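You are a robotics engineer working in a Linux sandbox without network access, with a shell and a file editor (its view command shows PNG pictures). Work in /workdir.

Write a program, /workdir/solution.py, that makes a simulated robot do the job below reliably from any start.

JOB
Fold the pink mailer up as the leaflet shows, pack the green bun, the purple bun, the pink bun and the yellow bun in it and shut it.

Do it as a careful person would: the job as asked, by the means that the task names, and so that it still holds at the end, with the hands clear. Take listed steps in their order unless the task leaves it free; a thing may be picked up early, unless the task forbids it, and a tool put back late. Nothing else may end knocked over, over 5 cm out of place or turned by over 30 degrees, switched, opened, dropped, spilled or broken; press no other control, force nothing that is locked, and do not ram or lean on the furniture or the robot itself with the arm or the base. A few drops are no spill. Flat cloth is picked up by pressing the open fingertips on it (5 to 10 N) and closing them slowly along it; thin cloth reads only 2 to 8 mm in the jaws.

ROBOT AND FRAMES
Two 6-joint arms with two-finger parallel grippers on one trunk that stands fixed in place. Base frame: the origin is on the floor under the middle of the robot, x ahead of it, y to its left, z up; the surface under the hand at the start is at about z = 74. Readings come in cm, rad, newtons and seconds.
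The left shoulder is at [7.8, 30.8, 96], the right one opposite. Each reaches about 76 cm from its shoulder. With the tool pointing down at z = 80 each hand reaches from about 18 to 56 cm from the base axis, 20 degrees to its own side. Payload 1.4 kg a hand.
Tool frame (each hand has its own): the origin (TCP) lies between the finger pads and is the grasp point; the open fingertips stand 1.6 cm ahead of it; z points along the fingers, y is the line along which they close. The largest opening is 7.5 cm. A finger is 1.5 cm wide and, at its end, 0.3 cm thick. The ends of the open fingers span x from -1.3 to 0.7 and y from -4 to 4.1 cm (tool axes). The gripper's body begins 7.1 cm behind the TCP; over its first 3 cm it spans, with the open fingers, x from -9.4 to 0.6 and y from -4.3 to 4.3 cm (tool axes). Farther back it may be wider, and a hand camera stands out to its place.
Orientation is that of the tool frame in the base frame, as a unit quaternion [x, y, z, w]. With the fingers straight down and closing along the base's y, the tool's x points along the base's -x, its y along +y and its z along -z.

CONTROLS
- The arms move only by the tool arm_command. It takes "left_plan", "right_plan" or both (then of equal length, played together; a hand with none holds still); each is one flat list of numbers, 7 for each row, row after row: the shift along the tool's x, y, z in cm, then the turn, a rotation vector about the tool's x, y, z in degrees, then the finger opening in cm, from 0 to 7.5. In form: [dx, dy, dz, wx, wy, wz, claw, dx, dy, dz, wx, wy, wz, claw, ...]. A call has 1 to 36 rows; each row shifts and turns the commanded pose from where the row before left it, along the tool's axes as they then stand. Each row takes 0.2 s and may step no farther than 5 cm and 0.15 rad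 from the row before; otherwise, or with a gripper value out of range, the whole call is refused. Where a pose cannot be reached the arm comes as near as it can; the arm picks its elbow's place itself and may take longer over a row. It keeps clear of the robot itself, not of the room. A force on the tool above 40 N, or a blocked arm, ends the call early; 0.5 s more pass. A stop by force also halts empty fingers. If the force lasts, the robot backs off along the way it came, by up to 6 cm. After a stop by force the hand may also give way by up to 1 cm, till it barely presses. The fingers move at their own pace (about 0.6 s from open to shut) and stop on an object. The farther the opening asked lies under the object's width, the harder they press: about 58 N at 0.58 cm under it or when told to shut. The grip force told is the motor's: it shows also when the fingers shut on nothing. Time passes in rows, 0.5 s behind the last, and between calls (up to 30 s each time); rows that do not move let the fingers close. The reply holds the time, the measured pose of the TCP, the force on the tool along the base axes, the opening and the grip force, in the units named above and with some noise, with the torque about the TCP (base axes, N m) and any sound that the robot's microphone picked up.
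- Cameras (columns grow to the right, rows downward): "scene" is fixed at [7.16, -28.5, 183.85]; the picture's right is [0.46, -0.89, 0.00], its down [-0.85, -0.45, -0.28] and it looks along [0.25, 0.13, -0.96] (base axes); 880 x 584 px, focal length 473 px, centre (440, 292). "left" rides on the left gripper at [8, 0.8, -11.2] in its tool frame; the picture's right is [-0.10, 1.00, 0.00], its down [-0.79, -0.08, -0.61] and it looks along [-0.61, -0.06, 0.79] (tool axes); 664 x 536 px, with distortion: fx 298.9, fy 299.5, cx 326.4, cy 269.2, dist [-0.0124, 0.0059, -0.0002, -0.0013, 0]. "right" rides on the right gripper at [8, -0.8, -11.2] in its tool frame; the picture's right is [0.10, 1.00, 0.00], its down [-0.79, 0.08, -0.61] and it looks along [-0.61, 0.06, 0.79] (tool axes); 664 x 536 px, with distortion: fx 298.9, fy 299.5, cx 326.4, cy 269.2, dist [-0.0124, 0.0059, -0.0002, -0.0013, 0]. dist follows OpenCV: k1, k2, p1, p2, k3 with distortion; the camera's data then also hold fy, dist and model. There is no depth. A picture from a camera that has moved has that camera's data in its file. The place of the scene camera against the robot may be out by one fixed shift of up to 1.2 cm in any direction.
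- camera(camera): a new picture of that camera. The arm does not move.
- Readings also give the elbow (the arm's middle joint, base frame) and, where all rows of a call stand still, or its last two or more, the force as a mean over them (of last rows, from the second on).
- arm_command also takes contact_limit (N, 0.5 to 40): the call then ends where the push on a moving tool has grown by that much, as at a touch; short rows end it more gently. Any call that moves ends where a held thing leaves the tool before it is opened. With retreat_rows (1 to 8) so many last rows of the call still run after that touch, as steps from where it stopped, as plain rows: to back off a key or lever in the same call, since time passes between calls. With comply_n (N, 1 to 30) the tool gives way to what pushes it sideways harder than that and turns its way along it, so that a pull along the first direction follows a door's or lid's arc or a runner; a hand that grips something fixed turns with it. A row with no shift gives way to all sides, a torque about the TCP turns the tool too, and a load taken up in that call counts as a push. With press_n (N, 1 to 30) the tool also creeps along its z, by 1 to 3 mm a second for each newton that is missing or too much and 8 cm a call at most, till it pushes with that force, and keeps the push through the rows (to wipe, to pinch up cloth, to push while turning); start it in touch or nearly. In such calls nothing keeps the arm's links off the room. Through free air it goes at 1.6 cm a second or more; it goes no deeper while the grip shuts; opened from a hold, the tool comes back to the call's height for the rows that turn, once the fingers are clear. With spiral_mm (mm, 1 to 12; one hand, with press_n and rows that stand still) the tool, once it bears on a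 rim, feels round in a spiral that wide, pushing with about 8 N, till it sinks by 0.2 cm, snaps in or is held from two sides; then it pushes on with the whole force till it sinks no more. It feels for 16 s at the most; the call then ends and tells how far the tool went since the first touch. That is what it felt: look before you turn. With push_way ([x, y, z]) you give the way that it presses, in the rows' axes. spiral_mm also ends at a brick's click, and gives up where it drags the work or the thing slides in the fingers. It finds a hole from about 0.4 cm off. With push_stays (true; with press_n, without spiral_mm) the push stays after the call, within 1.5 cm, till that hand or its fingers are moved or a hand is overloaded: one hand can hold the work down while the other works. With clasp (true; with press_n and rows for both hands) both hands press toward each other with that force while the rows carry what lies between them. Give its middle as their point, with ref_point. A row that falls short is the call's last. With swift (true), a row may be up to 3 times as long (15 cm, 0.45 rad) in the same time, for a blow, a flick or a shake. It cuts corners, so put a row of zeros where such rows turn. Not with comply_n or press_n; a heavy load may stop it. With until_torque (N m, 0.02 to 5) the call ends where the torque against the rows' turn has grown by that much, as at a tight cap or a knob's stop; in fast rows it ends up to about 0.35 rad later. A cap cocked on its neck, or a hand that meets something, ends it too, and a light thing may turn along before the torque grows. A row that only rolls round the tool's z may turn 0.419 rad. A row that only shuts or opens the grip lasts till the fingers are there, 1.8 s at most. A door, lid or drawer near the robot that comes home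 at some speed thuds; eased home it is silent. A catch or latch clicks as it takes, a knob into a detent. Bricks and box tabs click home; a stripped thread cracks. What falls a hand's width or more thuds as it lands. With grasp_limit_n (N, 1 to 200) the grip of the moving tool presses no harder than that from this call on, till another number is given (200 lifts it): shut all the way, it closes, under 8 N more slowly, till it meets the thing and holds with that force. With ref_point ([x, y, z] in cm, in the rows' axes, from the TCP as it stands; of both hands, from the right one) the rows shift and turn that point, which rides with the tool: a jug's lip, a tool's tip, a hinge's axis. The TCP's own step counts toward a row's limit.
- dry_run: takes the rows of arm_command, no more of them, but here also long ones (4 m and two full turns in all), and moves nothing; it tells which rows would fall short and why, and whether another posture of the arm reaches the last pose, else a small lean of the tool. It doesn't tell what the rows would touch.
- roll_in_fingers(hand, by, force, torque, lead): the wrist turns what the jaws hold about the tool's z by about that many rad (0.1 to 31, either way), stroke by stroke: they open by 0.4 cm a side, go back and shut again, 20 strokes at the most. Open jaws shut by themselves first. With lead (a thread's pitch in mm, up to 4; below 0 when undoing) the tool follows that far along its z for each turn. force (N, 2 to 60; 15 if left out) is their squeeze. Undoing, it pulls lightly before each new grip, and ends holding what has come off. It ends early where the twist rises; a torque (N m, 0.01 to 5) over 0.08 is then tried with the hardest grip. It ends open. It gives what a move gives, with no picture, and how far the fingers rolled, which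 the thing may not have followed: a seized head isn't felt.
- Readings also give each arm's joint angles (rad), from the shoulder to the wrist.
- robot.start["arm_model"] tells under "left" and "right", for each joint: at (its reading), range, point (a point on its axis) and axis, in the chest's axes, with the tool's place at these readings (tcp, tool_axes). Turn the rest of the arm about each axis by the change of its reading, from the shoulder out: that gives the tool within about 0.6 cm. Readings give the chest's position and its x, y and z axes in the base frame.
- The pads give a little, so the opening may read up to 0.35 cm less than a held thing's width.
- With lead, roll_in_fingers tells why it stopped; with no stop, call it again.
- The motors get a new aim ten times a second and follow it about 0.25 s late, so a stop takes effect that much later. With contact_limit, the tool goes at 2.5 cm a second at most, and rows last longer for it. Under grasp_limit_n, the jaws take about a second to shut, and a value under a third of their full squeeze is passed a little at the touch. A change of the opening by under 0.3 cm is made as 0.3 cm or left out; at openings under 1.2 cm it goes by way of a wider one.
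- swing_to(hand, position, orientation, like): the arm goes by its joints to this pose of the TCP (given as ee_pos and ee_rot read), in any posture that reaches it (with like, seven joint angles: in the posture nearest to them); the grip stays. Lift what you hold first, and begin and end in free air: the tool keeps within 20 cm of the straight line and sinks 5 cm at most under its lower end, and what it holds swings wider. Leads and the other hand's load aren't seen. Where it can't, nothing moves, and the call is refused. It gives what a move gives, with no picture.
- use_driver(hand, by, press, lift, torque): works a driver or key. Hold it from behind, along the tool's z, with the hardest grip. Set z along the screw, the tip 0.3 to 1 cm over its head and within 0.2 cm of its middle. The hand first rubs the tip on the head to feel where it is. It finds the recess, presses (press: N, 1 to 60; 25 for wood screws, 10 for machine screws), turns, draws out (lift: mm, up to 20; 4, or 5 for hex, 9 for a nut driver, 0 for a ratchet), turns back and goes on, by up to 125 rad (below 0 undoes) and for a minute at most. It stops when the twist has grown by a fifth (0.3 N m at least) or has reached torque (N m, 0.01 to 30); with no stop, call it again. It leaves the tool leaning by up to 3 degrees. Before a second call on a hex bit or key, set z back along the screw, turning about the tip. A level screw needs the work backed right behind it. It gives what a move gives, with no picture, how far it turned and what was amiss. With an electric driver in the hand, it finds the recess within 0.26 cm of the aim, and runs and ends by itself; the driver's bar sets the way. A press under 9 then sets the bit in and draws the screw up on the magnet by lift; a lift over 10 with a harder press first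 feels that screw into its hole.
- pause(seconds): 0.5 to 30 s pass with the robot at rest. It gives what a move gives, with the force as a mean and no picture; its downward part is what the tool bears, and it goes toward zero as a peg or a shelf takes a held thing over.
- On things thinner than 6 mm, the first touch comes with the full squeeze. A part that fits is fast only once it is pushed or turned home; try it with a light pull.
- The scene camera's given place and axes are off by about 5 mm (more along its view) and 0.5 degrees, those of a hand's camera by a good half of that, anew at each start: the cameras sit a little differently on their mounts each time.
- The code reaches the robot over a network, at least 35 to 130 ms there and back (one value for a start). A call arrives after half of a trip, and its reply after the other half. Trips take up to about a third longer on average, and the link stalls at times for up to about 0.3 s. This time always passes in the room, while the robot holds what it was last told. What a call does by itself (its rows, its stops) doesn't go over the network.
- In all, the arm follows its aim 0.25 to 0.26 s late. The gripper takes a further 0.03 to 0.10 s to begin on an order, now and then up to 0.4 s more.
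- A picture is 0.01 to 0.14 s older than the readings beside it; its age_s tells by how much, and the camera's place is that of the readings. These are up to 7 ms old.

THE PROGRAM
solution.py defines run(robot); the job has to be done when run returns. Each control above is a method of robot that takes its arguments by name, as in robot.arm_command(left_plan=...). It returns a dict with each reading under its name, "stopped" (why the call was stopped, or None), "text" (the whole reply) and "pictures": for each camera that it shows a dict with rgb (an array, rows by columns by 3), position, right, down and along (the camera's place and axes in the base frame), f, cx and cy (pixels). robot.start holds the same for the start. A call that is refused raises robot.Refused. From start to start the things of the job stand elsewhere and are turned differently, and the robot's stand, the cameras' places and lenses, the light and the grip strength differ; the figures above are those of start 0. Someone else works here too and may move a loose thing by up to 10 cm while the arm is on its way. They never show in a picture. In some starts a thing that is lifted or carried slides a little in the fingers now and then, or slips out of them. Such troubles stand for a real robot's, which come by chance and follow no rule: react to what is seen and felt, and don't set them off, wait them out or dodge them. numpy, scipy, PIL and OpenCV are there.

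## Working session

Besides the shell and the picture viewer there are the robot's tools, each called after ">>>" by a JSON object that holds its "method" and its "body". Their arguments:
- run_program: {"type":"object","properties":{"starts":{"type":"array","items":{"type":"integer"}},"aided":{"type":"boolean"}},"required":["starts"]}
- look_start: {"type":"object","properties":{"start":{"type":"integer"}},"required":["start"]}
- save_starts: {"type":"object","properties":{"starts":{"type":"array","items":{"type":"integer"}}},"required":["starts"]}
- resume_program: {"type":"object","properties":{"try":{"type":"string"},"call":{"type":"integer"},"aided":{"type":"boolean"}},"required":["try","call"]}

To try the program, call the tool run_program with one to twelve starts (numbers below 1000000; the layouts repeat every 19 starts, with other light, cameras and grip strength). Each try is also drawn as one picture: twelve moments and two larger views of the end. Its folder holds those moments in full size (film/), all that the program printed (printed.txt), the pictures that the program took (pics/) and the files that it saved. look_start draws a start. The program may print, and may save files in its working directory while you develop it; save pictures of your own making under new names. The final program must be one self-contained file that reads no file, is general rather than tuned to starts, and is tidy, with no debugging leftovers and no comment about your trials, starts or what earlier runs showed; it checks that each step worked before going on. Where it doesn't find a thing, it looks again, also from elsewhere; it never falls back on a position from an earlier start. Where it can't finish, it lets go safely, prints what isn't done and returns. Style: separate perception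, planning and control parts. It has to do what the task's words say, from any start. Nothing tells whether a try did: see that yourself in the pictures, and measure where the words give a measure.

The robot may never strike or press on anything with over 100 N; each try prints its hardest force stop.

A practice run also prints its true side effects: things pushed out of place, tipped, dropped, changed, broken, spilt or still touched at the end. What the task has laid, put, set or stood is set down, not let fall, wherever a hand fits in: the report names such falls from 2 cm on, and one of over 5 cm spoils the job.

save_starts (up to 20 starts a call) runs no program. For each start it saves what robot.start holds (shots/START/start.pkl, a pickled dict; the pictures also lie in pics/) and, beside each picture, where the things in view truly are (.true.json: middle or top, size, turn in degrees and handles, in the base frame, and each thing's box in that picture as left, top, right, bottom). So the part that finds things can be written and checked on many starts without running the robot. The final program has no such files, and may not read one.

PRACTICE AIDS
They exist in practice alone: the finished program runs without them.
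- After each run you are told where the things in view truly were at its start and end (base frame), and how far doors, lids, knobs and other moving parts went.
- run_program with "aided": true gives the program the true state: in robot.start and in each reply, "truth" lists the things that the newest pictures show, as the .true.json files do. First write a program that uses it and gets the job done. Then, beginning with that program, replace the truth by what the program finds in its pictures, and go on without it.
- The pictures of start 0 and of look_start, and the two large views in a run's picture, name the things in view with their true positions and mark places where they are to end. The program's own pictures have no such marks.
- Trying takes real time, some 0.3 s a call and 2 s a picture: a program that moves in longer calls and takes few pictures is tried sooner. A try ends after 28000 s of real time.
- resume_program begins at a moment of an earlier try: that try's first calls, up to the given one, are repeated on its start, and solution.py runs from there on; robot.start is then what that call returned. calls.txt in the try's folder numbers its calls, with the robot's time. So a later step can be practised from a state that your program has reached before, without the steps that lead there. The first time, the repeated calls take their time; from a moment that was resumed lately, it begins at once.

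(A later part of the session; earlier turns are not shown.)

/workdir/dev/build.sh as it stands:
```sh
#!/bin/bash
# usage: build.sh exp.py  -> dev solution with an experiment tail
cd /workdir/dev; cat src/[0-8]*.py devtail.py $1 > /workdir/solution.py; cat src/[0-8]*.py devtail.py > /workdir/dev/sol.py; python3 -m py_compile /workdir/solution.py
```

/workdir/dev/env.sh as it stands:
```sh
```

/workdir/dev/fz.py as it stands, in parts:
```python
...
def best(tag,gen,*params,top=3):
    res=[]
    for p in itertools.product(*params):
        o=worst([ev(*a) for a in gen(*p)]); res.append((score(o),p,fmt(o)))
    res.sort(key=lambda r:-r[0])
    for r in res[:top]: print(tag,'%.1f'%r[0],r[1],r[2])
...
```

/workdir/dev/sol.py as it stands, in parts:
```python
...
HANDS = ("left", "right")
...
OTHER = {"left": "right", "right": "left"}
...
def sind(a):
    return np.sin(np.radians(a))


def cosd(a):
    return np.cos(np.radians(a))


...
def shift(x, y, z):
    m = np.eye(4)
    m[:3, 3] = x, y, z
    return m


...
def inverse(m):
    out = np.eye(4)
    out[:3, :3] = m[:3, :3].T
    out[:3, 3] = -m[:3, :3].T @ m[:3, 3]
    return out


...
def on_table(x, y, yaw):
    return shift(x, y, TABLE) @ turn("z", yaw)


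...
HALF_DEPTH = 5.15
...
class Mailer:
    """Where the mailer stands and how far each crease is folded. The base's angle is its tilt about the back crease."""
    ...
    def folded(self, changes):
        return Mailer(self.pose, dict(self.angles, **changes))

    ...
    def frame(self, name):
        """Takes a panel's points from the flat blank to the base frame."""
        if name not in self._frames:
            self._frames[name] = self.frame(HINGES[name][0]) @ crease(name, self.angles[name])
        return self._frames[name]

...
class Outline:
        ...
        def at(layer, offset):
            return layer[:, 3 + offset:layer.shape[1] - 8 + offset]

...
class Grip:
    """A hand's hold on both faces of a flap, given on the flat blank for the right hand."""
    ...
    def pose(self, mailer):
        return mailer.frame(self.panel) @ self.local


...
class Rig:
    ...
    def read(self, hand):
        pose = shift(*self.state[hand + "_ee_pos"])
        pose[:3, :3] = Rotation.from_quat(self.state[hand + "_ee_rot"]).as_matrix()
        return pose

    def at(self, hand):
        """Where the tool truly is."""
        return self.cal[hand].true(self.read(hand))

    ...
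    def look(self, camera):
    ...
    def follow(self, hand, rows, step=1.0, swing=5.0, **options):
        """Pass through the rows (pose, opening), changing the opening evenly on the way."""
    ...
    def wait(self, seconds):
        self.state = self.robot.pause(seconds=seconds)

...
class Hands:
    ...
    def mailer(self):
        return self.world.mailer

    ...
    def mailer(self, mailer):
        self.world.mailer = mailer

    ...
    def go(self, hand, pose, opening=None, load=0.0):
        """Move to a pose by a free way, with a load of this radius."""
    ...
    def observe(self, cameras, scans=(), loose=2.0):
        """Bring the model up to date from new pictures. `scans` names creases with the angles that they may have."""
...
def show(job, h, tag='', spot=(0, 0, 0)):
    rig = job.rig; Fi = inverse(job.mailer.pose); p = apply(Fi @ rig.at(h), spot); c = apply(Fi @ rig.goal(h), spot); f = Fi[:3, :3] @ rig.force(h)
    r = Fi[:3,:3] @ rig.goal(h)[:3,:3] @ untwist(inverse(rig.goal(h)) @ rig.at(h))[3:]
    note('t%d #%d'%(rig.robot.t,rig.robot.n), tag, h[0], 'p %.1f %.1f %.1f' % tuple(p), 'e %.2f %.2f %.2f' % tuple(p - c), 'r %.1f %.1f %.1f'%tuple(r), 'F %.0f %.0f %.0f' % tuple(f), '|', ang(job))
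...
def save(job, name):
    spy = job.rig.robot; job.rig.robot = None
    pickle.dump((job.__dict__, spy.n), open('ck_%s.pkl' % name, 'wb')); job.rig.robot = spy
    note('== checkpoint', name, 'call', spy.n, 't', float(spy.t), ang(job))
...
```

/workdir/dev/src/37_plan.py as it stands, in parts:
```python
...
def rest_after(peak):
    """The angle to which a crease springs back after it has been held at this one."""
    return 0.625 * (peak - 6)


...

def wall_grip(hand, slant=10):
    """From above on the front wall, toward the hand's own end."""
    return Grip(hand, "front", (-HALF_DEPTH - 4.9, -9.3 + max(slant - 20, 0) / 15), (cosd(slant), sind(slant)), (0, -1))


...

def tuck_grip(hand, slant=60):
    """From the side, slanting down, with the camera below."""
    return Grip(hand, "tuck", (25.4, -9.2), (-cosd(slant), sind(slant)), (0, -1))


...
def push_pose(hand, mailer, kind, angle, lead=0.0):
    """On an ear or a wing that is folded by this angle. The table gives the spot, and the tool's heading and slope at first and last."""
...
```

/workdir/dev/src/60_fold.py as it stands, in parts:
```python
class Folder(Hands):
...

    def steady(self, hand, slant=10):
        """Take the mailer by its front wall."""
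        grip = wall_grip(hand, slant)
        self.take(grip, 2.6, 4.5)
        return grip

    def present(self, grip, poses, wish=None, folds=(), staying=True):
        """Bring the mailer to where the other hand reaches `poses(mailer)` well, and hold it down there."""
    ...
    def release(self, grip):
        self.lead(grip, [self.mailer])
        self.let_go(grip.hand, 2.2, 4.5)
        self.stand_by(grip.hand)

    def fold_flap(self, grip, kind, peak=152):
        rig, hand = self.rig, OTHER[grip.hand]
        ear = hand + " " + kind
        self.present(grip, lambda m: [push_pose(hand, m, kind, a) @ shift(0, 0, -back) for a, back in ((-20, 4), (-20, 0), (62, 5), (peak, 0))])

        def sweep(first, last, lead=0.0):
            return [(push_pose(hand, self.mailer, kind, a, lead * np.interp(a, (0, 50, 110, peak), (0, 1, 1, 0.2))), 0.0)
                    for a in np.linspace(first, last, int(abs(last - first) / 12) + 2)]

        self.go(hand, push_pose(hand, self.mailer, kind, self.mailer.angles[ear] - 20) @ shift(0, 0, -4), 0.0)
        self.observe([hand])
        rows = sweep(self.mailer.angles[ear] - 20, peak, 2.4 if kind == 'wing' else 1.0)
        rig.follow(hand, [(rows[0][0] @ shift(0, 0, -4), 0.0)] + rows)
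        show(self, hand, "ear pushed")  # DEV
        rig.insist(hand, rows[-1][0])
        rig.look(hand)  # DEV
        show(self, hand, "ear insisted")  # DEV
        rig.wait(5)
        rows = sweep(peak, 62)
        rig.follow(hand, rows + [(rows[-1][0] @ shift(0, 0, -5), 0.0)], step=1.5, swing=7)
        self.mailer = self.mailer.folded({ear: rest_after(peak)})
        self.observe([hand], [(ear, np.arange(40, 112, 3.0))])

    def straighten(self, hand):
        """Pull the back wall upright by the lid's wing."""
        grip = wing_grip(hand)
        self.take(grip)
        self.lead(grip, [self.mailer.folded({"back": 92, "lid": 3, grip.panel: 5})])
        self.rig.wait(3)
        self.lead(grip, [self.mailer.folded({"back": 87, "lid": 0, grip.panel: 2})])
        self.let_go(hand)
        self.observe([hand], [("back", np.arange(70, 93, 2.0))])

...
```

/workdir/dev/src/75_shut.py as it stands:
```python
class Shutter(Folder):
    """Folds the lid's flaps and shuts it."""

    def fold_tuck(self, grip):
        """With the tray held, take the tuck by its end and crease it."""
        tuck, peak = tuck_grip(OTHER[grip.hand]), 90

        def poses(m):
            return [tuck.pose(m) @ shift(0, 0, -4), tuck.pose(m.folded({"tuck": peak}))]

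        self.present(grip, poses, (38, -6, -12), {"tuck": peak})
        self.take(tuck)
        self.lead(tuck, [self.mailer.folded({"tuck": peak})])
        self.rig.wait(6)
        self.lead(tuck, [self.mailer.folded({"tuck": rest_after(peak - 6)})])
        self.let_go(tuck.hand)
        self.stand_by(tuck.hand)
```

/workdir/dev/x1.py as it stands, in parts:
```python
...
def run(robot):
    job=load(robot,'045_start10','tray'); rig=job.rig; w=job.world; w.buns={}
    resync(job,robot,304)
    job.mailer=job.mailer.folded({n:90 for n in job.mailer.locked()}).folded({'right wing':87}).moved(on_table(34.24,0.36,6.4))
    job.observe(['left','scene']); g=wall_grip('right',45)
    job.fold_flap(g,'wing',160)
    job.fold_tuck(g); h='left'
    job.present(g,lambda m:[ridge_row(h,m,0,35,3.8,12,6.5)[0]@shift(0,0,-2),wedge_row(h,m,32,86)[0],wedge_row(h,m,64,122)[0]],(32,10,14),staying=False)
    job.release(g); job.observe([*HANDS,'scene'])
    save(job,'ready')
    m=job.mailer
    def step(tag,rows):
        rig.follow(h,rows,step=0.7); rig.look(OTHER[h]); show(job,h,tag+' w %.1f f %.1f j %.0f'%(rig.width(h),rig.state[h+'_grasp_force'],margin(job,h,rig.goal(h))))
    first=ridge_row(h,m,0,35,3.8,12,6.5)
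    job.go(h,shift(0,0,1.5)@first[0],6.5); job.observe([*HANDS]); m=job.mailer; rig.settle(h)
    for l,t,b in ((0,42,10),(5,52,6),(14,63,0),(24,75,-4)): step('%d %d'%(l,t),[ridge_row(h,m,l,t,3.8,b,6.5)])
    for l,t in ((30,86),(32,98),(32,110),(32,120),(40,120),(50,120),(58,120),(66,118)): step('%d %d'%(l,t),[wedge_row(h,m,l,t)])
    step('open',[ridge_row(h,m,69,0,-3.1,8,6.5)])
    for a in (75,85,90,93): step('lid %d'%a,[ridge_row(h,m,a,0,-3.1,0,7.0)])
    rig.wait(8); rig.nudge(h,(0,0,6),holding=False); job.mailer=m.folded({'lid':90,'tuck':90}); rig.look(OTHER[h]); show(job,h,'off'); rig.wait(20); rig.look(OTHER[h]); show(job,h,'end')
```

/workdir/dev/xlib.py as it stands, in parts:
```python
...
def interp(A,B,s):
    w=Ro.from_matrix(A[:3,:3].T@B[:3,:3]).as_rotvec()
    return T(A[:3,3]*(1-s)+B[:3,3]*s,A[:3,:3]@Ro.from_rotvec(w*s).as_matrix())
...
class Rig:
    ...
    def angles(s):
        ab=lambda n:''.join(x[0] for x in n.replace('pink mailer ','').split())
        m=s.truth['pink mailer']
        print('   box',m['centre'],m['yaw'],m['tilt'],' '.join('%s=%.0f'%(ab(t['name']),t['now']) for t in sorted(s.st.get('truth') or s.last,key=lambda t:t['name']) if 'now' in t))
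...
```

```bash
cd /workdir/dev; cat src/00_geometry.py src/35_room.py; grep -nE "^(def|class) |^    def " src/10_arm.py src/30_vision.py src/33_things.py
```

```text
"""Fold a roll-end mailer, pack four buns in it and shut it (cm, degrees unless said)."""
import itertools
import re

import cv2
import numpy as np
from scipy.ndimage import map_coordinates
from scipy.optimize import least_squares
from scipy.sparse.csgraph import dijkstra
from scipy.spatial import ConvexHull, cKDTree
from scipy.spatial.transform import Rotation

HANDS = ("left", "right")
SIDE = {"left": 1, "right": -1}
OTHER = {"left": "right", "right": "left"}
TABLE = 74.0


class Unfinished(Exception):
    """The job cannot be brought to its end."""


class Setback(Exception):
    """A move went wrong; its step may be tried again."""


# ======================================================================== geometry

def sind(a):
    return np.sin(np.radians(a))


def cosd(a):
    return np.cos(np.radians(a))


def unit(v):
    v = np.asarray(v, float)
    return v / np.linalg.norm(v)


def shift(x, y, z):
    m = np.eye(4)
    m[:3, 3] = x, y, z
    return m


def spin(axis, rad):
    """Turn about the x (0), y (1) or z (2) axis."""
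    m = np.eye(4)
    j, k = (axis + 1) % 3, (axis + 2) % 3
    m[j, j] = m[k, k] = np.cos(rad)
    m[k, j] = np.sin(rad)
    m[j, k] = -m[k, j]
    return m


def turn(axis, degrees):
    return spin("xyz".index(axis), np.radians(degrees))


def twist(x):
    """Pose from a shift and a rotation vector in degrees."""
    m = shift(*x[:3])
    m[:3, :3] = cv2.Rodrigues(np.radians(np.asarray(x[3:6], float)))[0]
    return m


def untwist(m):
    return np.r_[m[:3, 3], Rotation.from_matrix(m[:3, :3]).as_rotvec(degrees=True)]


def inverse(m):
    out = np.eye(4)
    out[:3, :3] = m[:3, :3].T
    out[:3, 3] = -m[:3, :3].T @ m[:3, 3]
    return out


def apply(m, points):
    return np.asarray(points, float) @ m[:3, :3].T + m[:3, 3]


def aim(z, x):
    """Orientation with its z along z and its x as near to x as can be."""
    z = unit(z)
    x = unit(np.asarray(x, float) - z * np.dot(x, z))
    m = np.eye(4)
    m[:3, :3] = np.stack([x, np.cross(z, x), z], 1)
    return m


def place(point, attitude, spot=(0, 0, 0)):
    """Tool pose that brings the tool's own point `spot` to `point`."""
    return shift(*point) @ attitude @ shift(*(-np.asarray(spot, float)))


def blend(a, b, s):
    m = a @ twist(np.r_[0, 0, 0, untwist(inverse(a) @ b)[3:] * s])
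    m[:3, 3] = a[:3, 3] * (1 - s) + b[:3, 3] * s
    return m


def block(xs, ys, zs):
    return np.array([(x, y, z) for x in xs for y in ys for z in zs], float)


def on_table(x, y, yaw):
    return shift(x, y, TABLE) @ turn("z", yaw)


def yaw_of(m):
    return np.degrees(np.arctan2(m[1, 0], m[0, 0]))


# ======================================================================== planning: what is in the way

class Solid:
    """A union of convex parts, each given by its corners."""

    def __init__(self, parts):
        planes = [np.unique(ConvexHull(p).equations.round(5), axis=0) for p in parts]
        self.starts = np.cumsum([0] + [len(p) for p in planes[:-1]])
        self.planes = np.vstack(planes)
        self.corners = np.vstack(parts)

    def distance(self, points):
        """Distance of each point, below 0 inside (a little too small beyond the edges)."""
        heights = self.planes[:, :3] @ points.T + self.planes[:, 3:]
        return np.maximum.reduceat(heights, self.starts, axis=0).min(0)


def _finger():
    """One finger in the tool's frame with its pad at y = 0, from slices (z, least x, thickness)."""
    slices = [(TIP, -1.3, 0.3), (-1.3, -3.6, 0.95), (-3.0, -6.0, 1.7), (-4.2, -9.2, 2.6), (-6.6, -9.9, 2.6)]
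    rings = [block((x, 0.65), (0, thick), [z]) for z, x, thick in slices]
    return Solid([np.vstack(pair) for pair in zip(rings, rings[1:])])


FINGER = _finger()
PALM = Solid([block((-9.4, 0.6), (-4.3, 4.3), (-7.1, -9.0)), block((-7.6, -1.2), (-3.2, 3.2), (-9.0, -20.0)),
              block((-9.5, -7.6), (-2, 2), (-9.0, -10.5)), block((-1.2, 8.0), (-1.2, 1.2), (-11.6, -12.6)),
              apply(shift(8.45, 0, -12) @ turn("y", -38), block((-1.2, 1.2), (-2.0, 2.0), (-1.2, 1.2)))])
PLATE = Solid([block((-12, 16.2), (-43.5, 43.5), (79, 86.3)), block((2, 8), (-3, 3), (86, 190))])
PAD = 0.17


def hand_corners(width):
    finger = FINGER.corners + (0, width / 2 + PAD, 0)
    return np.vstack([PALM.corners, finger, finger * (1, -1, 1)])


def arm_balls(frames):
    """Centres and radii of balls that cover the arm behind the hand."""
    chains = [(1, (0, 0, 0), (0, 0, 26.4), 4.8, 5), (2, (-6, 0, 0), (-6, 0, 24.5), 4.2, 7), (3, (-2, 0, 7.4), (-8, 0, 7.4), 4.0, 3)]
    centres = np.vstack([apply(frames[i], np.linspace(a, b, n)) for i, a, b, _, n in chains])
    return centres, np.concatenate([[radius] * n for *_, radius, n in chains])


def hand_balls(pose, width):
    """Rough cover of the hand, for keeping the two hands apart."""
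    y = width / 2 + 1
    balls = np.array([(-0.5, s * (y - 0.6), 0.3, 1.6) for s in (1, -1)] + [(-2, s * y, -2.5, 2.8) for s in (1, -1)]
                     + [(x, s * max(y, 2), -6, 3.3) for s in (1, -1) for x in (-1.7, -7.3)]
                     + [(-4.4, 0, z, 4.0) for z in (-10, -13.5, -17)] + [(3, 0, -11.8, 2.0), (8.2, 0, -11.8, 2.6)])
    return apply(pose, balls[:, :3]), balls[:, 3]


def gap_to_points(pose, width, points, fingers=True):
    """Least distance from the hand to any of the points; card between the pads doesn't count."""
    local = apply(inverse(pose), points)
    local = local[(np.abs(local - (0, 0, -9)) < (13, 10, 14)).all(1)]
    if not len(local):
        return 3.0
    gap = PALM.distance(local).min()
    local[:, 1] = np.abs(local[:, 1]) - width / 2 - PAD
    local = local[(local[:, 1] > (0.25 if width < 1 else -3)) | (local[:, 2] < -6.6)]
    return min(gap, FINGER.distance(local).min()) if fingers and len(local) else gap


def gap_to_balls(centres, radii, points, sizes=0.0):
    square = (centres ** 2).sum(1)[:, None] + (points ** 2).sum(1) - 2 * centres @ points.T
    if np.isscalar(sizes):
        return float((np.sqrt(np.maximum(square.min(1), 0)) - radii).min()) - sizes
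    return float((np.sqrt(np.maximum(square, 0)) - radii[:, None] - sizes).min())


def whole_arm_balls(frames, width):
    return tuple(np.concatenate(pair) for pair in zip(arm_balls(frames), hand_balls(frames[-1], width)))


def joint_margin(q):
    return -90.0 if q is None else float(np.degrees(np.minimum(q - JOINT_LOW, JOINT_HIGH - q).min()))


class Room:
    """What one arm has to keep clear of: the table, the robot's own stand and other arm, and things given as points."""

    def __init__(self, cal, points, other_arm=None, load=0.0):
        self.cal, self.points, self.other_arm, self.load = cal, points, other_arm, load

    def gaps(self, q, width):
        frames = self.cal.frames(q)
        pose = frames[-1]
        centres, radii = whole_arm_balls(frames, width)
        corners = apply(pose, hand_corners(width))
        gaps = {"table": min(corners[:, 2].min(), (centres[:15, 2] - radii[:15]).min(), pose[2, 3] - 0.6 * self.load) - TABLE,
                "stand": min(PLATE.distance(corners).min(), (PLATE.distance(centres[5:]) - radii[5:]).min()) - 0.5,
                "hand": gap_to_points(pose, width, self.points),
                "arm": gap_to_balls(centres[:15], radii[:15], self.points)}
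        if self.load:
            gaps["load"] = gap_to_balls(pose[None, :3, 3], self.load, self.points)
        if self.other_arm is not None:
            gaps["other arm"] = gap_to_balls(centres, radii, *self.other_arm) - 1.0
        return gaps

    def gap(self, q, width):
        return min(self.gaps(q, width).values())

    def _free(self, a, b, width, ends, safe):
        """The postures and their gaps along a straight joint-space line, or None if it isn't free."""
        span = float(np.abs(b - a) @ (45, 45, 35, 25, 20, 12)) + 1e-9
        way, s = [], 0.0
        while True:
            q = a + (b - a) * s
            gap = self.gap(q, width)
            need = min([safe] + [g - 0.2 + 4 * np.linalg.norm(q - end) for end, g in ends])
            if gap < need:
                return None
            way.append((q, gap))
            if s == 1.0:
                return way
            s = min(1.0, s + float(np.clip(1.5 * gap, 1.0, 4.0)) / span)

    def _detours(self, q):
        pose = self.cal.frames(q)[-1]
        inward = np.r_[0.4 * ((30, 32 * SIDE[self.cal.hand]) - pose[:2, 3]), 14]
        tried = [shift(0, 0, up) @ pose @ shift(0, 0, -back) for up, back in ((5, 0), (11, 0), (20, 0), (0, 2), (0, 5), (0, 10), (3, 3), (8, 8))]
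        tried += [shift(*inward) @ pose, shift(-7, 0, 8) @ pose, shift(0, 8 * SIDE[self.cal.hand], 7) @ pose]
        return [self.cal.joints_for(p) for p in tried]

    def route(self, begin, end, width):
        """Postures, each with its gap, along a free way between two postures; None if none is found."""
        for safe in (2.5, 1.4, 0.6):
            way = self._route(begin, end, width, safe)
            if way is not None:
                return way
        return None

    def _route(self, begin, end, width, safe):
        ends = [(q, self.gap(q, width)) for q in (begin, end)]
        direct = self._free(begin, end, width, ends, safe)
        if direct is not None:
            return direct
        hand, random = self.cal.hand, np.random.default_rng(0)
        nodes = self._detours(begin) + self._detours(end) + self._detours((begin + end) / 2)
        nodes += [self.cal.joints_for(place((x, y * SIDE[hand], 104), aim((0.4, 0, -1), (-1, 0, 0)))) for x, y in ((30, 42), (34, 22))]
        edges = {}
        for _ in range(4):
            nodes = [q for q in nodes if joint_margin(q) > 1 and self.gap(q, width) > 0.4 * safe]
            points = np.array([begin, end] + nodes)
            lengths = np.linalg.norm(points[:, None] - points, axis=2) + 0.05
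            while True:
                for (i, j), way in edges.items():
                    lengths[i, j] *= way is not None
                before = dijkstra(lengths, indices=0, return_predecessors=True)[1]
                path = [1]
                while path[-1] > 0:
                    path.append(before[path[-1]])
                if path[-1] < 0:
                    break
                steps = list(zip(path[:0:-1], path[-2::-1]))
                for i, j in sorted(steps, key=lambda step: step[1] != 1):
                    if (i, j) not in edges:
                        edges[i, j] = self._free(points[i], points[j], width, ends, safe)
                    if edges[i, j] is None:
                        break
                else:
                    return [stop for step in steps for stop in edges[step]]
            nodes += [q + random.normal(0, 0.3, 6) for q in (begin, end, (begin + end) / 2) for _ in range(8)]
        return None


src/10_arm.py:9:def arm_foot(hand):
src/10_arm.py:13:def arm_frames(hand, q):
src/10_arm.py:23:def arm_joints(hand, pose):
src/10_arm.py:44:def wrist_load(hand, q):
src/10_arm.py:52:class Calibration:
src/10_arm.py:60:    def __init__(self, hand, mount):
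src/10_arm.py:67:    def _joint_error(self, q, x):
src/10_arm.py:72:    def _foot(self, x):
src/10_arm.py:76:    def mount(self, x=None):
src/10_arm.py:80:    def _tool(self, q, x):
src/10_arm.py:83:    def frames(self, q):
src/10_arm.py:87:    def true(self, read):
src/10_arm.py:91:    def joints_for(self, pose):
src/10_arm.py:96:    def read_for(self, pose):
src/10_arm.py:100:    def add(self, read, camera, covariance):
src/10_arm.py:107:    def solve(self):
src/30_vision.py:3:class View:
src/30_vision.py:6:    def __init__(self, name, picture):
src/30_vision.py:21:    def rays(self, pixels):
src/30_vision.py:25:    def project(self, points, pose=None):
src/30_vision.py:36:    def holds(self, pixels, border=4):
src/30_vision.py:39:    def card_colour(self):
src/30_vision.py:46:    def classify(self, card):
src/30_vision.py:56:    def card_mask(self):
src/30_vision.py:64:def sample(layer, pixels):
src/30_vision.py:68:def meet_level(camera, rays, height):
src/30_vision.py:75:def card_border(view):
src/30_vision.py:98:def search_blank(views):
src/30_vision.py:123:def fit_camera_to_blank(view, blank, rough):
src/30_vision.py:134:    def miss(camera):
src/30_vision.py:138:    def refine(camera):
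src/30_vision.py:160:def find_fingertips(views, mount):
src/33_things.py:4:def leaflet_points(flat):
src/33_things.py:9:def find_leaflet(views):
src/33_things.py:32:def leaflet_dots(pose):
src/33_things.py:40:def find_table(views):
```

```bash
cd /workdir/dev; cat src/32_track.py; cat x_pack.py
```

```text
def _rims():
    """Points on the rims of all panels: panel, point, outward way, the panel beyond it or -1 at a cut edge."""
    names, rows = list(SHAPES), []
    for index, polygon in enumerate(SHAPES.values()):
        turning = np.sign(cv2.contourArea(polygon.astype(np.float32), oriented=True))
        for point, way in zip(*along_rim(polygon, 0.6)):
            out = turning * np.array([way[1], -way[0]])
            beyond = [i for i, name in enumerate(names) if i != index and
                      cv2.pointPolygonTest(SHAPES[name].astype(np.float32), tuple(point + 0.14 * out), False) > 0]
            rows.append((index, *point, *out, beyond[0] if beyond else -1))
    rows = np.array(rows)
    return rows[:, 0].astype(int), rows[:, 1:3], rows[:, 3:5], rows[:, 5].astype(int)


RIM_PANEL, RIM_POINT, RIM_OUT, RIM_BEYOND = _rims()
FACES = [ConvexHull(polygon).equations for polygon in SHAPES.values()]


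class Outline:
    """The edges of the modelled mailer that a camera should see, and how they look in its picture."""

    def __init__(self, view, mailer, only=SHAPES):
        self.view = view
        frames, eye = mailer.frames(), view.pose[:3, 3]
        eyes = np.einsum("kji,kj->ki", frames[:, :3, :3], eye - frames[:, :3, 3])
        above = eyes[:, 2] > CARD / 2
        cut = RIM_BEYOND < 0
        toward = eyes[RIM_PANEL] - np.c_[RIM_POINT, np.full(len(cut), CARD / 2)]
        side_shows = cut & (np.einsum("ij,ij->i", toward[:, :2], RIM_OUT) > 0.3 * np.linalg.norm(toward, axis=1))
        tucked = [name for name in mailer.locked() if name.endswith("ear")]
        wanted = np.isin(RIM_PANEL, [list(SHAPES).index(name) for name in only if name not in tucked])
        near = np.flatnonzero(wanted & (cut | (above[RIM_PANEL] != above[RIM_BEYOND])))
        far = np.flatnonzero(wanted & side_shows)
        rim, is_far = np.r_[near, far], np.r_[np.zeros(len(near), bool), np.ones(len(far), bool)]
        self.panel = RIM_PANEL[rim]
        up = np.where(above[self.panel] != is_far, 1.0, -1.0)
        self.flat = np.c_[RIM_POINT[rim], CARD / 2 * (1 + up)]
        out = np.c_[RIM_OUT[rim], np.zeros(len(rim))]
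        points = self.points(frames)
        self.pixels, depth = view.project(points)
        way = view.project(self.points(frames, np.cross(out, (0, 0, 0.05))))[0] - self.pixels
        self.length = np.minimum(np.linalg.norm(way, axis=1) / 0.05 * depth / view.f, 1.0)
        self.normal = way[:, ::-1] * (1, -1) / (np.linalg.norm(way, axis=1)[:, None] + 1e-9)
        darker = np.where(side_shows[rim, None], np.outer(-up, (0, 0, 1)), out)
        darker = view.project(self.points(frames, 0.05 * darker))[0] - self.pixels
        self.normal *= np.sign(np.einsum("ij,ij->i", darker, self.normal))[:, None]
        self.scale = view.f / np.maximum(depth, 1)
        keep = view.holds(self.pixels, 6) & (depth > 4) & (self.length > 0.25) & ~self._hidden(frames, eyes, points)
        on_card = self._crossings(frames, eyes, points + 0.15 * up[:, None] * frames[self.panel, :3, 2])[0]
        keep &= ~is_far | on_card.any(0)
        for name in ("panel", "flat", "pixels", "normal", "length", "scale"):
            setattr(self, name, getattr(self, name)[keep])

    def points(self, frames, offset=0.0):
        return np.einsum("nij,nj->ni", frames[self.panel, :3, :3], self.flat + offset) + frames[self.panel, :3, 3]

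    def _crossings(self, frames, eyes, points):
        """For each panel and point: does the line of sight meet the panel, and how far before the point."""
        meets, before = [], []
        for frame, eye, face in zip(frames, eyes, FACES):
            way = apply(inverse(frame), points) - eye
            share = (CARD / 2 - eye[2]) / np.where(np.abs(way[:, 2]) < 1e-6, 1e-6, way[:, 2])
            hit = eye[:2] + way[:, :2] * share[:, None]
            meets.append(((hit @ face[:, :2].T + face[:, 2]).max(1) < 0) & (share > 0))
            before.append((1 - share) * np.linalg.norm(way, axis=1))
        return np.array(meets) & (np.arange(len(frames))[:, None] != self.panel), np.array(before)

    def _hidden(self, frames, eyes, points):
        meets, before = self._crossings(frames, eyes, points)
        return (meets & (before > 0.35)).any(0)

    def strengths(self, reach):
        """Offsets along each edge's normal (pixels), and how much each looks like the card's border."""
        steps = np.arange(-reach - 3, reach + 8.1, 1.0)
        pixels = self.pixels[:, None] + steps[:, None] * self.normal[:, None]
        light, pink, dull = (sample(layer, pixels) for layer in (self.view.light, self.view.pink, self.view.dull))

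        def at(layer, offset):
            return layer[:, 3 + offset:layer.shape[1] - 8 + offset]

        fall = at(light, -1) - at(light, 1)
        change = np.maximum(fall, -0.5 * fall) + 0.12 * (at(pink, -1) - at(pink, 1))
        change = np.where(self.view.holds(at(pixels, 0), 2), change, 0)
        padded = np.pad(change, ((0, 0), (1, 1)), mode="edge")
        peak = (change >= padded[:, :-2]) & (change >= padded[:, 2:])
        bend = np.minimum(padded[:, :-2] - 2 * change + padded[:, 2:], -1e-6)
        offsets = at(steps[None], 0) + np.clip(0.5 * (padded[:, :-2] - padded[:, 2:]) / bend, -0.5, 0.5)
        robot = np.minimum(at(dull, 4), at(dull, 8))
        return offsets, peak * np.clip((change - 0.04) / 0.16, 0, 1) * at(pink, -3) * (1 - robot)

    def covered(self):
        """Edge points before which there is neither card nor table."""
        inside = self.pixels - 3 * self.normal
        return sample(self.view.pink, inside) + sample(self.view.wood, inside) < 0.3

    def support(self, slack=0.12):
        """How well the picture bears out each edge point, from 0 to 1."""
        spread = np.hypot(0.9, slack * self.scale)[:, None]
        offsets, strength = self.strengths(int(2.5 * spread.max(initial=1)) + 1)
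        return (strength * np.exp(-0.5 * (offsets / spread) ** 2)).max(1, initial=0)


def silhouette_score(views, mailer):
    """Card less table inside the mailer's silhouette, in square cm."""
    score = 0.0
    corners = [apply(mailer.frame(name), np.c_[polygon, np.full(len(polygon), CARD / 2)]) for name, polygon in SHAPES.items()]
    for view in views:
        pixels, depth = view.project(np.vstack(corners))
        mask = np.zeros(view.votes.shape, np.uint8)
        for polygon in np.split(np.round((pixels - 1.5) * 4).astype(np.int32), np.cumsum([len(c) for c in corners[:-1]])):
            cv2.fillPoly(mask, [polygon], 1, shift=4)
        score += float((view.votes * mask).sum()) * (4 * np.linalg.norm(view.pose[:3, 3] - view.centre) / view.f) ** 2
    return score


def search_mailer(views, mailer):
    """The place on the table, within a hand's width or two, at which the silhouette fits best."""
    for view in views:
        view.votes = cv2.resize(view.pink - view.wood, None, fx=0.25, fy=0.25, interpolation=cv2.INTER_AREA)
        view.centre = mailer.pose[:3, 3]
    for step in (6, 4, 3, 2, 1.2, 0.7, 0.4):
        tried = [mailer.moved(mailer.pose @ shift(step * i, step * j, 0) @ turn("z", 2.5 * step * k))
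                 for i in (0, -1, 1) for j in (0, -1, 1) for k in (0, -1, 1)]
        mailer = max(tried, key=lambda m: silhouette_score(views, m))
    return mailer


def scan_crease(views, mailer, name, angles):
    """The angle of one crease that the pictures bear out best, and the length of edge (cm) that speaks for it."""
    carried = [n for n in SHAPES if name in lineage(n)]
    scores = []
    for angle in angles:
        outlines = [Outline(view, mailer.folded({name: angle}), carried) for view in views]
        scores.append(sum(0.6 * ((o.support(0.18) - 0.3) * o.length)[~o.covered()].sum() for o in outlines))
    return float(angles[int(np.argmax(scores))]), max(scores)


class Fit:
    """The mailer's model pulled onto the edges in some pictures.

    Unknowns: the mailer's place on the table, its creases, and a small error of each camera's pose.
    """
    CAMERA_SPREAD = np.array([0.12, 0.12, 0.12, 0.3, 0.3, 0.3])

    def __init__(self, views, mailer, spreads, place_spread=(0.7, 0.7, 2.0), reaches=(0.9, 0.6, 0.35, 0.2, 0.12, 0.1)):
        self.views, self.first, self.names = views, mailer, list(spreads)
        self.told = [view.pose for view in views]
        spread = np.concatenate([place_spread, list(spreads.values())] + [self.CAMERA_SPREAD] * len(views))
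        x = np.zeros(len(spread))
        for reach in reaches:
            slope, miss = self._linearise(x, spread, reach)
            normal = slope.T @ slope + np.eye(len(x))
            x = x + spread * np.linalg.solve(normal, slope.T @ miss - x / spread)
        self.mailer, cameras = self._model(x)
        doubt = spread * np.sqrt(np.diag(np.linalg.inv(normal)))
        self.place_doubt, self.doubt = doubt[:3], dict(zip(self.names, doubt[3:]))
        self.camera_errors = x[3 + len(self.names):].reshape(-1, 6)
        support, panels = [], []
        for view, camera, told in zip(views, cameras, self.told):
            view.pose = camera
            outline = Outline(view, self.mailer)
            support.append(outline.support()[~outline.covered()])
            panels.append(outline.panel[~outline.covered()])
            view.pose = told
        self.cameras, self.support, self.panels = cameras, np.concatenate(support), np.concatenate(panels)

    def share(self, names=SHAPES):
        """The share of these panels' visible edges that was found, and the length of those edges (cm)."""
        chosen = self.support[np.isin(self.panels, [list(SHAPES).index(n) for n in names])]
        return (float(chosen.mean()) if len(chosen) else 0.0), 0.6 * len(chosen)

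    def _model(self, x):
        angles = {name: self.first.angles[name] + change for name, change in zip(self.names, x[3:])}
        mailer = self.first.folded(angles).moved(self.first.pose @ shift(x[0], x[1], 0) @ turn("z", x[2]))
        return mailer, [told @ twist(e) for told, e in zip(self.told, x[3 + len(self.names):].reshape(-1, 6))]

    def _linearise(self, x, spread, reach):
        mailer, cameras = self._model(x)
        nudged = [self._model(x + 0.01 * spread * e) for e in np.eye(len(x))]
        nudged = [(m.frames(), c) for m, c in nudged]
        slopes, misses = [], []
        for i, view in enumerate(self.views):
            view.pose = cameras[i]
            outline = Outline(view, mailer)
            view.pose = self.told[i]
            width = np.hypot(1.0, reach * outline.scale)[:, None]
            offsets, strength = outline.strengths(int(min(2.5 * width.max(initial=1), 45)) + 1)
            weights = strength * np.exp(-0.5 * (offsets / width) ** 2)
            total = weights.sum(1) + 1e-9
            miss = (weights * offsets).sum(1) / total
            scatter = (weights * (offsets - miss[:, None]) ** 2).sum(1) / total
            trust = np.sqrt(outline.length * total / (total + 0.3) / (1 + (0.08 * outline.scale) ** 2 + 2 * scatter)) / 1.5
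            moved = np.array([view.project(outline.points(frames), c[i])[0] - outline.pixels for frames, c in nudged])
            slopes.append(np.einsum("knj,nj->nk", moved, outline.normal) / 0.01 * trust[:, None])
            misses.append(miss * trust)
        return np.vstack(slopes), np.concatenate(misses)


@guarded
def run(robot):
    job=load(robot,'045_start10','tray'); rig=job.rig
    job.mailer=job.mailer.folded({n:90 for n in job.mailer.locked()})
    job.observe([*HANDS,'scene']); 
    job.world.buns={c:p for c,(p,s) in BunFinder(rig.look('scene')).buns().items()}; note({c:pose3(p) for c,p in job.world.buns.items()}); buntruth(job)
    g=job.steady('right'); job.carry(g,(35,0,0),lambda m:job.world.reach_score('right',m,[g.pose(m)])); job.release(g); job.observe([*HANDS,'scene'])
    for c in ('green','pink'):
        h='left' if c=='green' else 'right'
        job.set_aside(h,c); buntruth(job)
    for c in BUN_PLACES:
        job.pack(c); buntruth(job)
        if c in ('purple','yellow'): job.stand_by('left' if c=='purple' else 'right'); job.observe([*HANDS,'scene'])
    save(job,'packed')
```

```bash
cd /workdir/dev; . ./env.sh; cat > /tmp/f6.py <<'E'
from fz import *
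import sys
TRAY={'front':89,'back':89,'right wing':88,'left wing':88}
for s in HANDS: TRAY.update({s+' front ear':90,s+' back ear':90,s+' outer':90,s+' top':90,s+' inner':90})
def G(Y,sl): return Grip('right',"front",(-HALF_DEPTH-4.9,-Y),(cosd(sl),sind(sl)),(0,-1))
def gen2(x,y,yaw,Y,sl,ts,cam):
    m=Mailer(on_table(x,y,yaw),TRAY); g=G(Y,sl); t=Grip('left', "tuck", (25.4, -9.2), (-cosd(ts), sind(ts)), (0, cam) if ts<80 else (cam,0)); o=[]
    for a in (0,85):
        s=m.folded({'tuck':a,'lid':a/20}); o+=[('left',s,t.pose(s),0.0,(g.pose(s),0.0))]
    o+=[('right',s,g.pose(s),0.0),('left',m,t.pose(m)@shift(0,0,-4),3.0,(g.pose(s),0.0))]
    return o
for Y,sl in ((5.5,25),(6.5,18)):
  for ts in (30,45,60,75):
    for cam in (-1,1):
      best('tuck',gen2,(34,38),(-20,-12,-4,4),(-30,-20,-10,0,10),(Y,),(sl,),(ts,),(cam,),top=2)
E
time python3 /tmp/f6.py
```

```text
tuck -0.2 (34, -20, 10, 5.5, 25, 30, -1) stand 0.0 hand 0.2 arm 1.1 other arm -0.2 j4 1.4
tuck -0.2 (34, -12, 10, 5.5, 25, 30, -1) stand 0.1 hand 0.2 arm 1.9 other arm -0.2 j4 0.0
tuck -0.5 (34, -20, -10, 5.5, 25, 30, 1) stand 1.0 hand 0.2 arm 2.2 j6 -0.5
tuck -0.5 (38, -12, -10, 5.5, 25, 30, 1) hand 0.2 arm 2.6 j4 -0.5
tuck 0.2 (38, -20, 10, 5.5, 25, 45, -1) stand 0.2 hand 0.2 arm 1.1 other arm 2.3 j4 0.8
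tuck 0.1 (34, -20, 0, 5.5, 25, 45, -1) stand 0.1 hand 0.2 arm 1.7 other arm 2.3 j4 0.3
tuck 0.7 (34, -20, -20, 5.5, 25, 45, 1) hand 0.2 arm 2.6 j6 0.7
tuck -0.0 (34, -12, -20, 5.5, 25, 45, 1) hand 0.2 j4 -0.0
tuck 0.5 (38, -20, -10, 5.5, 25, 60, -1) hand 0.2 arm 2.1 j4 0.5
tuck 0.4 (34, -20, -20, 5.5, 25, 60, -1) hand 0.2 arm 2.6 j4 0.4
tuck 0.7 (38, -12, -20, 5.5, 25, 60, 1) hand 0.2 j4 1.0
tuck 0.6 (34, -12, -20, 5.5, 25, 60, 1) hand 0.2 j4 0.6
tuck 0.7 (34, -20, -20, 5.5, 25, 75, -1) hand 0.2 arm 2.6 j4 0.7
tuck 0.7 (38, -20, -20, 5.5, 25, 75, -1) hand 0.2 arm 2.6 j3 1.1
tuck 0.3 (38, -4, -10, 5.5, 25, 75, 1) hand -0.2 j4 0.8
tuck 0.3 (38, -12, -20, 5.5, 25, 75, 1) hand -0.2 arm 2.5 j4 1.2
tuck -0.0 (34, -20, 0, 6.5, 18, 30, -1) stand 0.1 hand 0.2 arm 1.9 other arm -0.0 j3 0.8
tuck -0.0 (34, -20, 10, 6.5, 18, 30, -1) stand 0.0 hand 0.2 arm 1.6 other arm -0.0 j4 1.4
tuck -0.5 (34, -20, -10, 6.5, 18, 30, 1) stand 1.0 hand 0.2 arm 2.3 j6 -0.5
tuck -0.5 (38, -12, -10, 6.5, 18, 30, 1) hand 0.2 arm 2.7 j4 -0.5
tuck 0.2 (38, -20, 10, 6.5, 18, 45, -1) stand 0.2 hand 0.2 arm 1.6 other arm 2.4 j4 0.8
tuck 0.1 (34, -20, 0, 6.5, 18, 45, -1) stand 0.1 hand 0.2 arm 1.9 other arm 2.4 j4 0.3
tuck 0.7 (34, -20, -20, 6.5, 18, 45, 1) hand 0.2 arm 2.6 j6 0.7
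tuck -0.0 (34, -12, -20, 6.5, 18, 45, 1) hand 0.2 j4 -0.0
tuck 0.5 (38, -20, -10, 6.5, 18, 60, -1) hand 0.2 arm 2.2 j4 0.5
tuck 0.4 (34, -20, -20, 6.5, 18, 60, -1) hand 0.2 arm 2.6 j4 0.4
tuck 0.7 (38, -12, -20, 6.5, 18, 60, 1) hand 0.2 j4 1.0
tuck 0.6 (34, -12, -20, 6.5, 18, 60, 1) hand 0.2 j4 0.6
tuck 0.7 (38, -20, -20, 6.5, 18, 75, -1) hand 0.2 arm 2.6 j3 1.1
tuck 0.7 (34, -20, -20, 6.5, 18, 75, -1) hand 0.2 arm 2.6 j4 0.7
tuck 0.3 (38, -4, -10, 6.5, 18, 75, 1) hand -0.2 j4 0.8
tuck 0.3 (38, -12, -20, 6.5, 18, 75, 1) hand -0.2 arm 2.5 j4 1.2
real	0m3.865s
user	0m3.876s
sys	0m0.109s
```

```bash
cd /workdir/dev; . ./env.sh; python3 - <<'E'
import re
p='src/37_plan.py'; s=open(p).read()
s=s.replace('''def wall_grip(hand, slant=10):
    """From above on the front wall, toward the hand's own end."""
    return Grip(hand, "front", (-HALF_DEPTH - 4.9, -9.3 + max(slant - 20, 0) / 15), (cosd(slant), sind(slant)), (0, -1))''','''def wall_grip(hand, slant=10, along=9.3):
    """From above on the front wall, toward the hand's own end."""
    return Grip(hand, "front", (-HALF_DEPTH - 4.9, -along), (cosd(slant), sind(slant)), (0, -1))''')
s=s.replace('def tuck_grip(hand, slant=60)','def tuck_grip(hand, slant=68)')
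open(p,'w').write(s)
p='src/60_fold.py'; s=open(p).read()
s=s.replace('''    def steady(self, hand, slant=10):
        """Take the mailer by its front wall."""
        grip = wall_grip(hand, slant)''','''    def steady(self, hand, *how):
        """Take the mailer by its front wall."""
        grip = wall_grip(hand, *how)''')
a=s.index('    def fold_flap('); b=s.index('    def straighten(')
s=s[:a]+'''    def fold_flap(self, grip, kind, peak=152):
        """Push an ear or a wing round with the shut fingertips. Both arms yield to its spring, so the aim is led on as they do."""
        rig, hand = self.rig, OTHER[grip.hand]
        flap = hand + " " + kind
        self.present(grip, lambda m: [push_pose(hand, m, kind, a) @ shift(0, 0, -back) for a, back in ((-20, 4), (-20, 0), (62, 5), (peak, 0))])
        self.go(hand, push_pose(hand, self.mailer, kind, self.mailer.angles[flap] - 20) @ shift(0, 0, -4), 0.0)
        self.observe([hand])
        first, held, extra = self.mailer.angles[flap] - 20, rig.at(grip.hand), np.zeros(3)
        rig.follow(hand, [(push_pose(hand, self.mailer, kind, first) @ shift(0, 0, -back), 0.0) for back in (4, 0)])
        for angle in [*np.linspace(first, peak, int((peak - first) / 18) + 2)[1:], peak]:
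            axes = self.mailer.folded({flap: angle}).frame(flap)[:3, :3]
            goal = push_pose(hand, self.mailer, kind, angle, np.interp(angle, (0, 50, 110, peak), (0, 0.7, 0.7, 0.4)))
            rig.follow(hand, [(shift(*axes @ extra) @ goal, 0.0)])
            yielded = (rig.at(grip.hand) @ inverse(held) @ goal - goal)[:3, 3] * (1, 1, 0)
            extra += axes.T @ (goal[:3, 3] + yielded - rig.at(hand)[:3, 3])
            extra *= min(1.0, 3.5 / np.linalg.norm(extra))
            rig.look(hand)  # DEV
            show(self, hand, "push %.0f extra %s yield %s" % (angle, extra, yielded))  # DEV
        rig.wait(5)
        rows = [(push_pose(hand, self.mailer, kind, a), 0.0) for a in np.linspace(peak, 62, 9)]
        rig.follow(hand, rows + [(rows[-1][0] @ shift(0, 0, -5), 0.0)], step=1.5, swing=7)
        self.mailer = self.mailer.folded({flap: rest_after(peak)})
        self.observe([hand], [(flap, np.arange(40, 112, 3.0))])

'''+s[b:]
open(p,'w').write(s)
p='src/75_shut.py'; s=open(p).read()
s=s.replace("(38, -6, -12)","(36, -18, -17)")
open(p,'w').write(s)
p='x1.py'; s=open(p).read()
s=s.replace("g=wall_grip('right',45)\n    job.fold_flap(g,'wing',160)","job.release(wall_grip('right',45,7.63)); job.observe([*HANDS,'scene']); g=job.steady('right',25,5.5)\n    job.fold_flap(g,'wing',153); save(job,'wing')")
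open(p,'w').write(s)
E
./build.sh x1.py
```

```text
(no output)
```

>>> {"method": "resume_program", "body": {"try": "058_start10", "call": 304, "aided": true}}

```text
start 10: the program ran to its end; ended at 611 s after 65 calls; force stops 0; side effects: none; picture: runs/061_start10/film.png
truly, at the start (base frame, cm): pink mailer middle [41.0, 1.7, 74.1], turned -106.0 degrees; green bun middle [75.7, 27.8, 76.0], turned 62.0 degrees; pink mailer inside top [41.4, 1.6, 74.3], turned -106.0 degrees; purple bun middle [49.6, 37.4, 76.0], turned -148.0 degrees; pink bun middle [64.3, -37.5, 76.0], turned -14.0 degrees; yellow bun middle [57.8, -24.8, 76.0], turned -115.0 degrees; pink mailer right front ear middle [29.1, -10.2, 74.1], turned to -0.0 degrees (shut 90.0, open 0.0); pink mailer right outer wall middle [36.6, -13.7, 74.1], turned to -0.0 degrees (shut 90.0, open 0.0); pink mailer right wall top middle [35.6, -17.0, 74.1], turned to -0.0 degrees (shut 90.0, open 0.0); pink mailer right inner wall middle [34.7, -20.3, 74.1], turned to -0.0 degrees (shut 90.0, open 0.0); pink mailer front wall middle [33.1, 4.0, 74.1], turned to 0.0 degrees (shut 90.0, open 0.0); pink mailer left front ear middle [37.3, 18.1, 74.1], turned to -0.0 degrees (shut 90.0, open 0.0); pink mailer right back ear middle [44.8, -14.7, 74.1], turned to 0.0 degrees (shut 90.0, open 0.0); pink mailer left outer wall middle [45.5, 17.1, 74.1], turned to -0.0 degrees (shut 90.0, open 0.0); pink mailer back wall middle [49.0, -0.6, 74.1], turned to -0.0 degrees (shut 90.0, open 0.0); pink mailer left wall top middle [46.4, 20.4, 74.1], turned to -0.0 degrees (shut 90.0, open 0.0)
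truly, at the end (base frame, cm): pink mailer middle [34.9, 0.0, 74.1], turned -94.0 degrees; green bun middle [75.7, 27.8, 76.0], turned 62.0 degrees; pink mailer inside top [35.3, -0.1, 74.3], turned -94.0 degrees; purple bun middle [49.6, 37.4, 76.0], turned -148.0 degrees; pink bun middle [64.3, -37.5, 76.0], turned -14.0 degrees; yellow bun middle [57.8, -24.8, 76.0], turned -115.0 degrees; pink mailer front wall middle [29.7, 0.4, 77.3], turned to 89.0 degrees (shut 90.0, open 0.0); pink mailer right front ear middle [31.0, -12.3, 77.2], turned to 89.4 degrees (shut 90.0, open 0.0); pink mailer right inner wall middle [34.0, -12.1, 77.4], turned to 89.4 degrees (shut 90.0, open 0.0); pink mailer right wall top middle [34.0, -12.5, 80.5], turned to 89.9 degrees (shut 90.0, open 0.0); pink mailer right outer wall middle [33.9, -12.9, 77.3], turned to 89.6 degrees (shut 90.0, open 0.0); pink mailer back wall middle [40.1, -0.4, 77.3], turned to 89.2 degrees (shut 90.0, open 0.0); pink mailer right lid wing middle [37.0, -12.1, 85.5], turned to 85.8 degrees (shut 90.0, open 0.0); pink mailer lid middle [40.2, -0.4, 85.4], turned to 0.1 degrees (shut 90.0, open 0.0); pink mailer tuck flap middle [38.1, -0.3, 92.3], turned to 49.3 degrees (shut 90.0, open 0.0); pink mailer left front ear middle [32.9, 12.7, 77.2], turned to 89.4 degrees (shut 90.0, open 0.0)
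truly, parts that move: pink mailer right front ear turns from 90 (shut) to 0 (open) degrees: -0 at the start, -0 to 89.5 on the way, 89.4 at the end; pink mailer right outer wall turns from 90 (shut) to 0 (open) degrees: -0 at the start, -0 to 89.6 on the way, 89.6 at the end; pink mailer right wall top turns from 90 (shut) to 0 (open) degrees: -0 at the start, -0 to 90.4 on the way, 89.9 at the end; pink mailer right inner wall turns from 90 (shut) to 0 (open) degrees: -0 at the start, -0 to 89.4 on the way, 89.4 at the end; pink mailer front wall turns from 90 (shut) to 0 (open) degrees: 0 at the start, 0 to 90.8 on the way, 89 at the end; pink mailer left front ear turns from 90 (shut) to 0 (open) degrees: -0 at the start, -0 to 89.4 on the way, 89.4 at the end; pink mailer right back ear turns from 90 (shut) to 0 (open) degrees: 0 at the start, 0 to 89.5 on the way, 89.4 at the end; pink mailer left outer wall turns from 90 (shut) to 0 (open) degrees: -0 at the start, -0 to 89.6 on the way, 89.6 at the end
```

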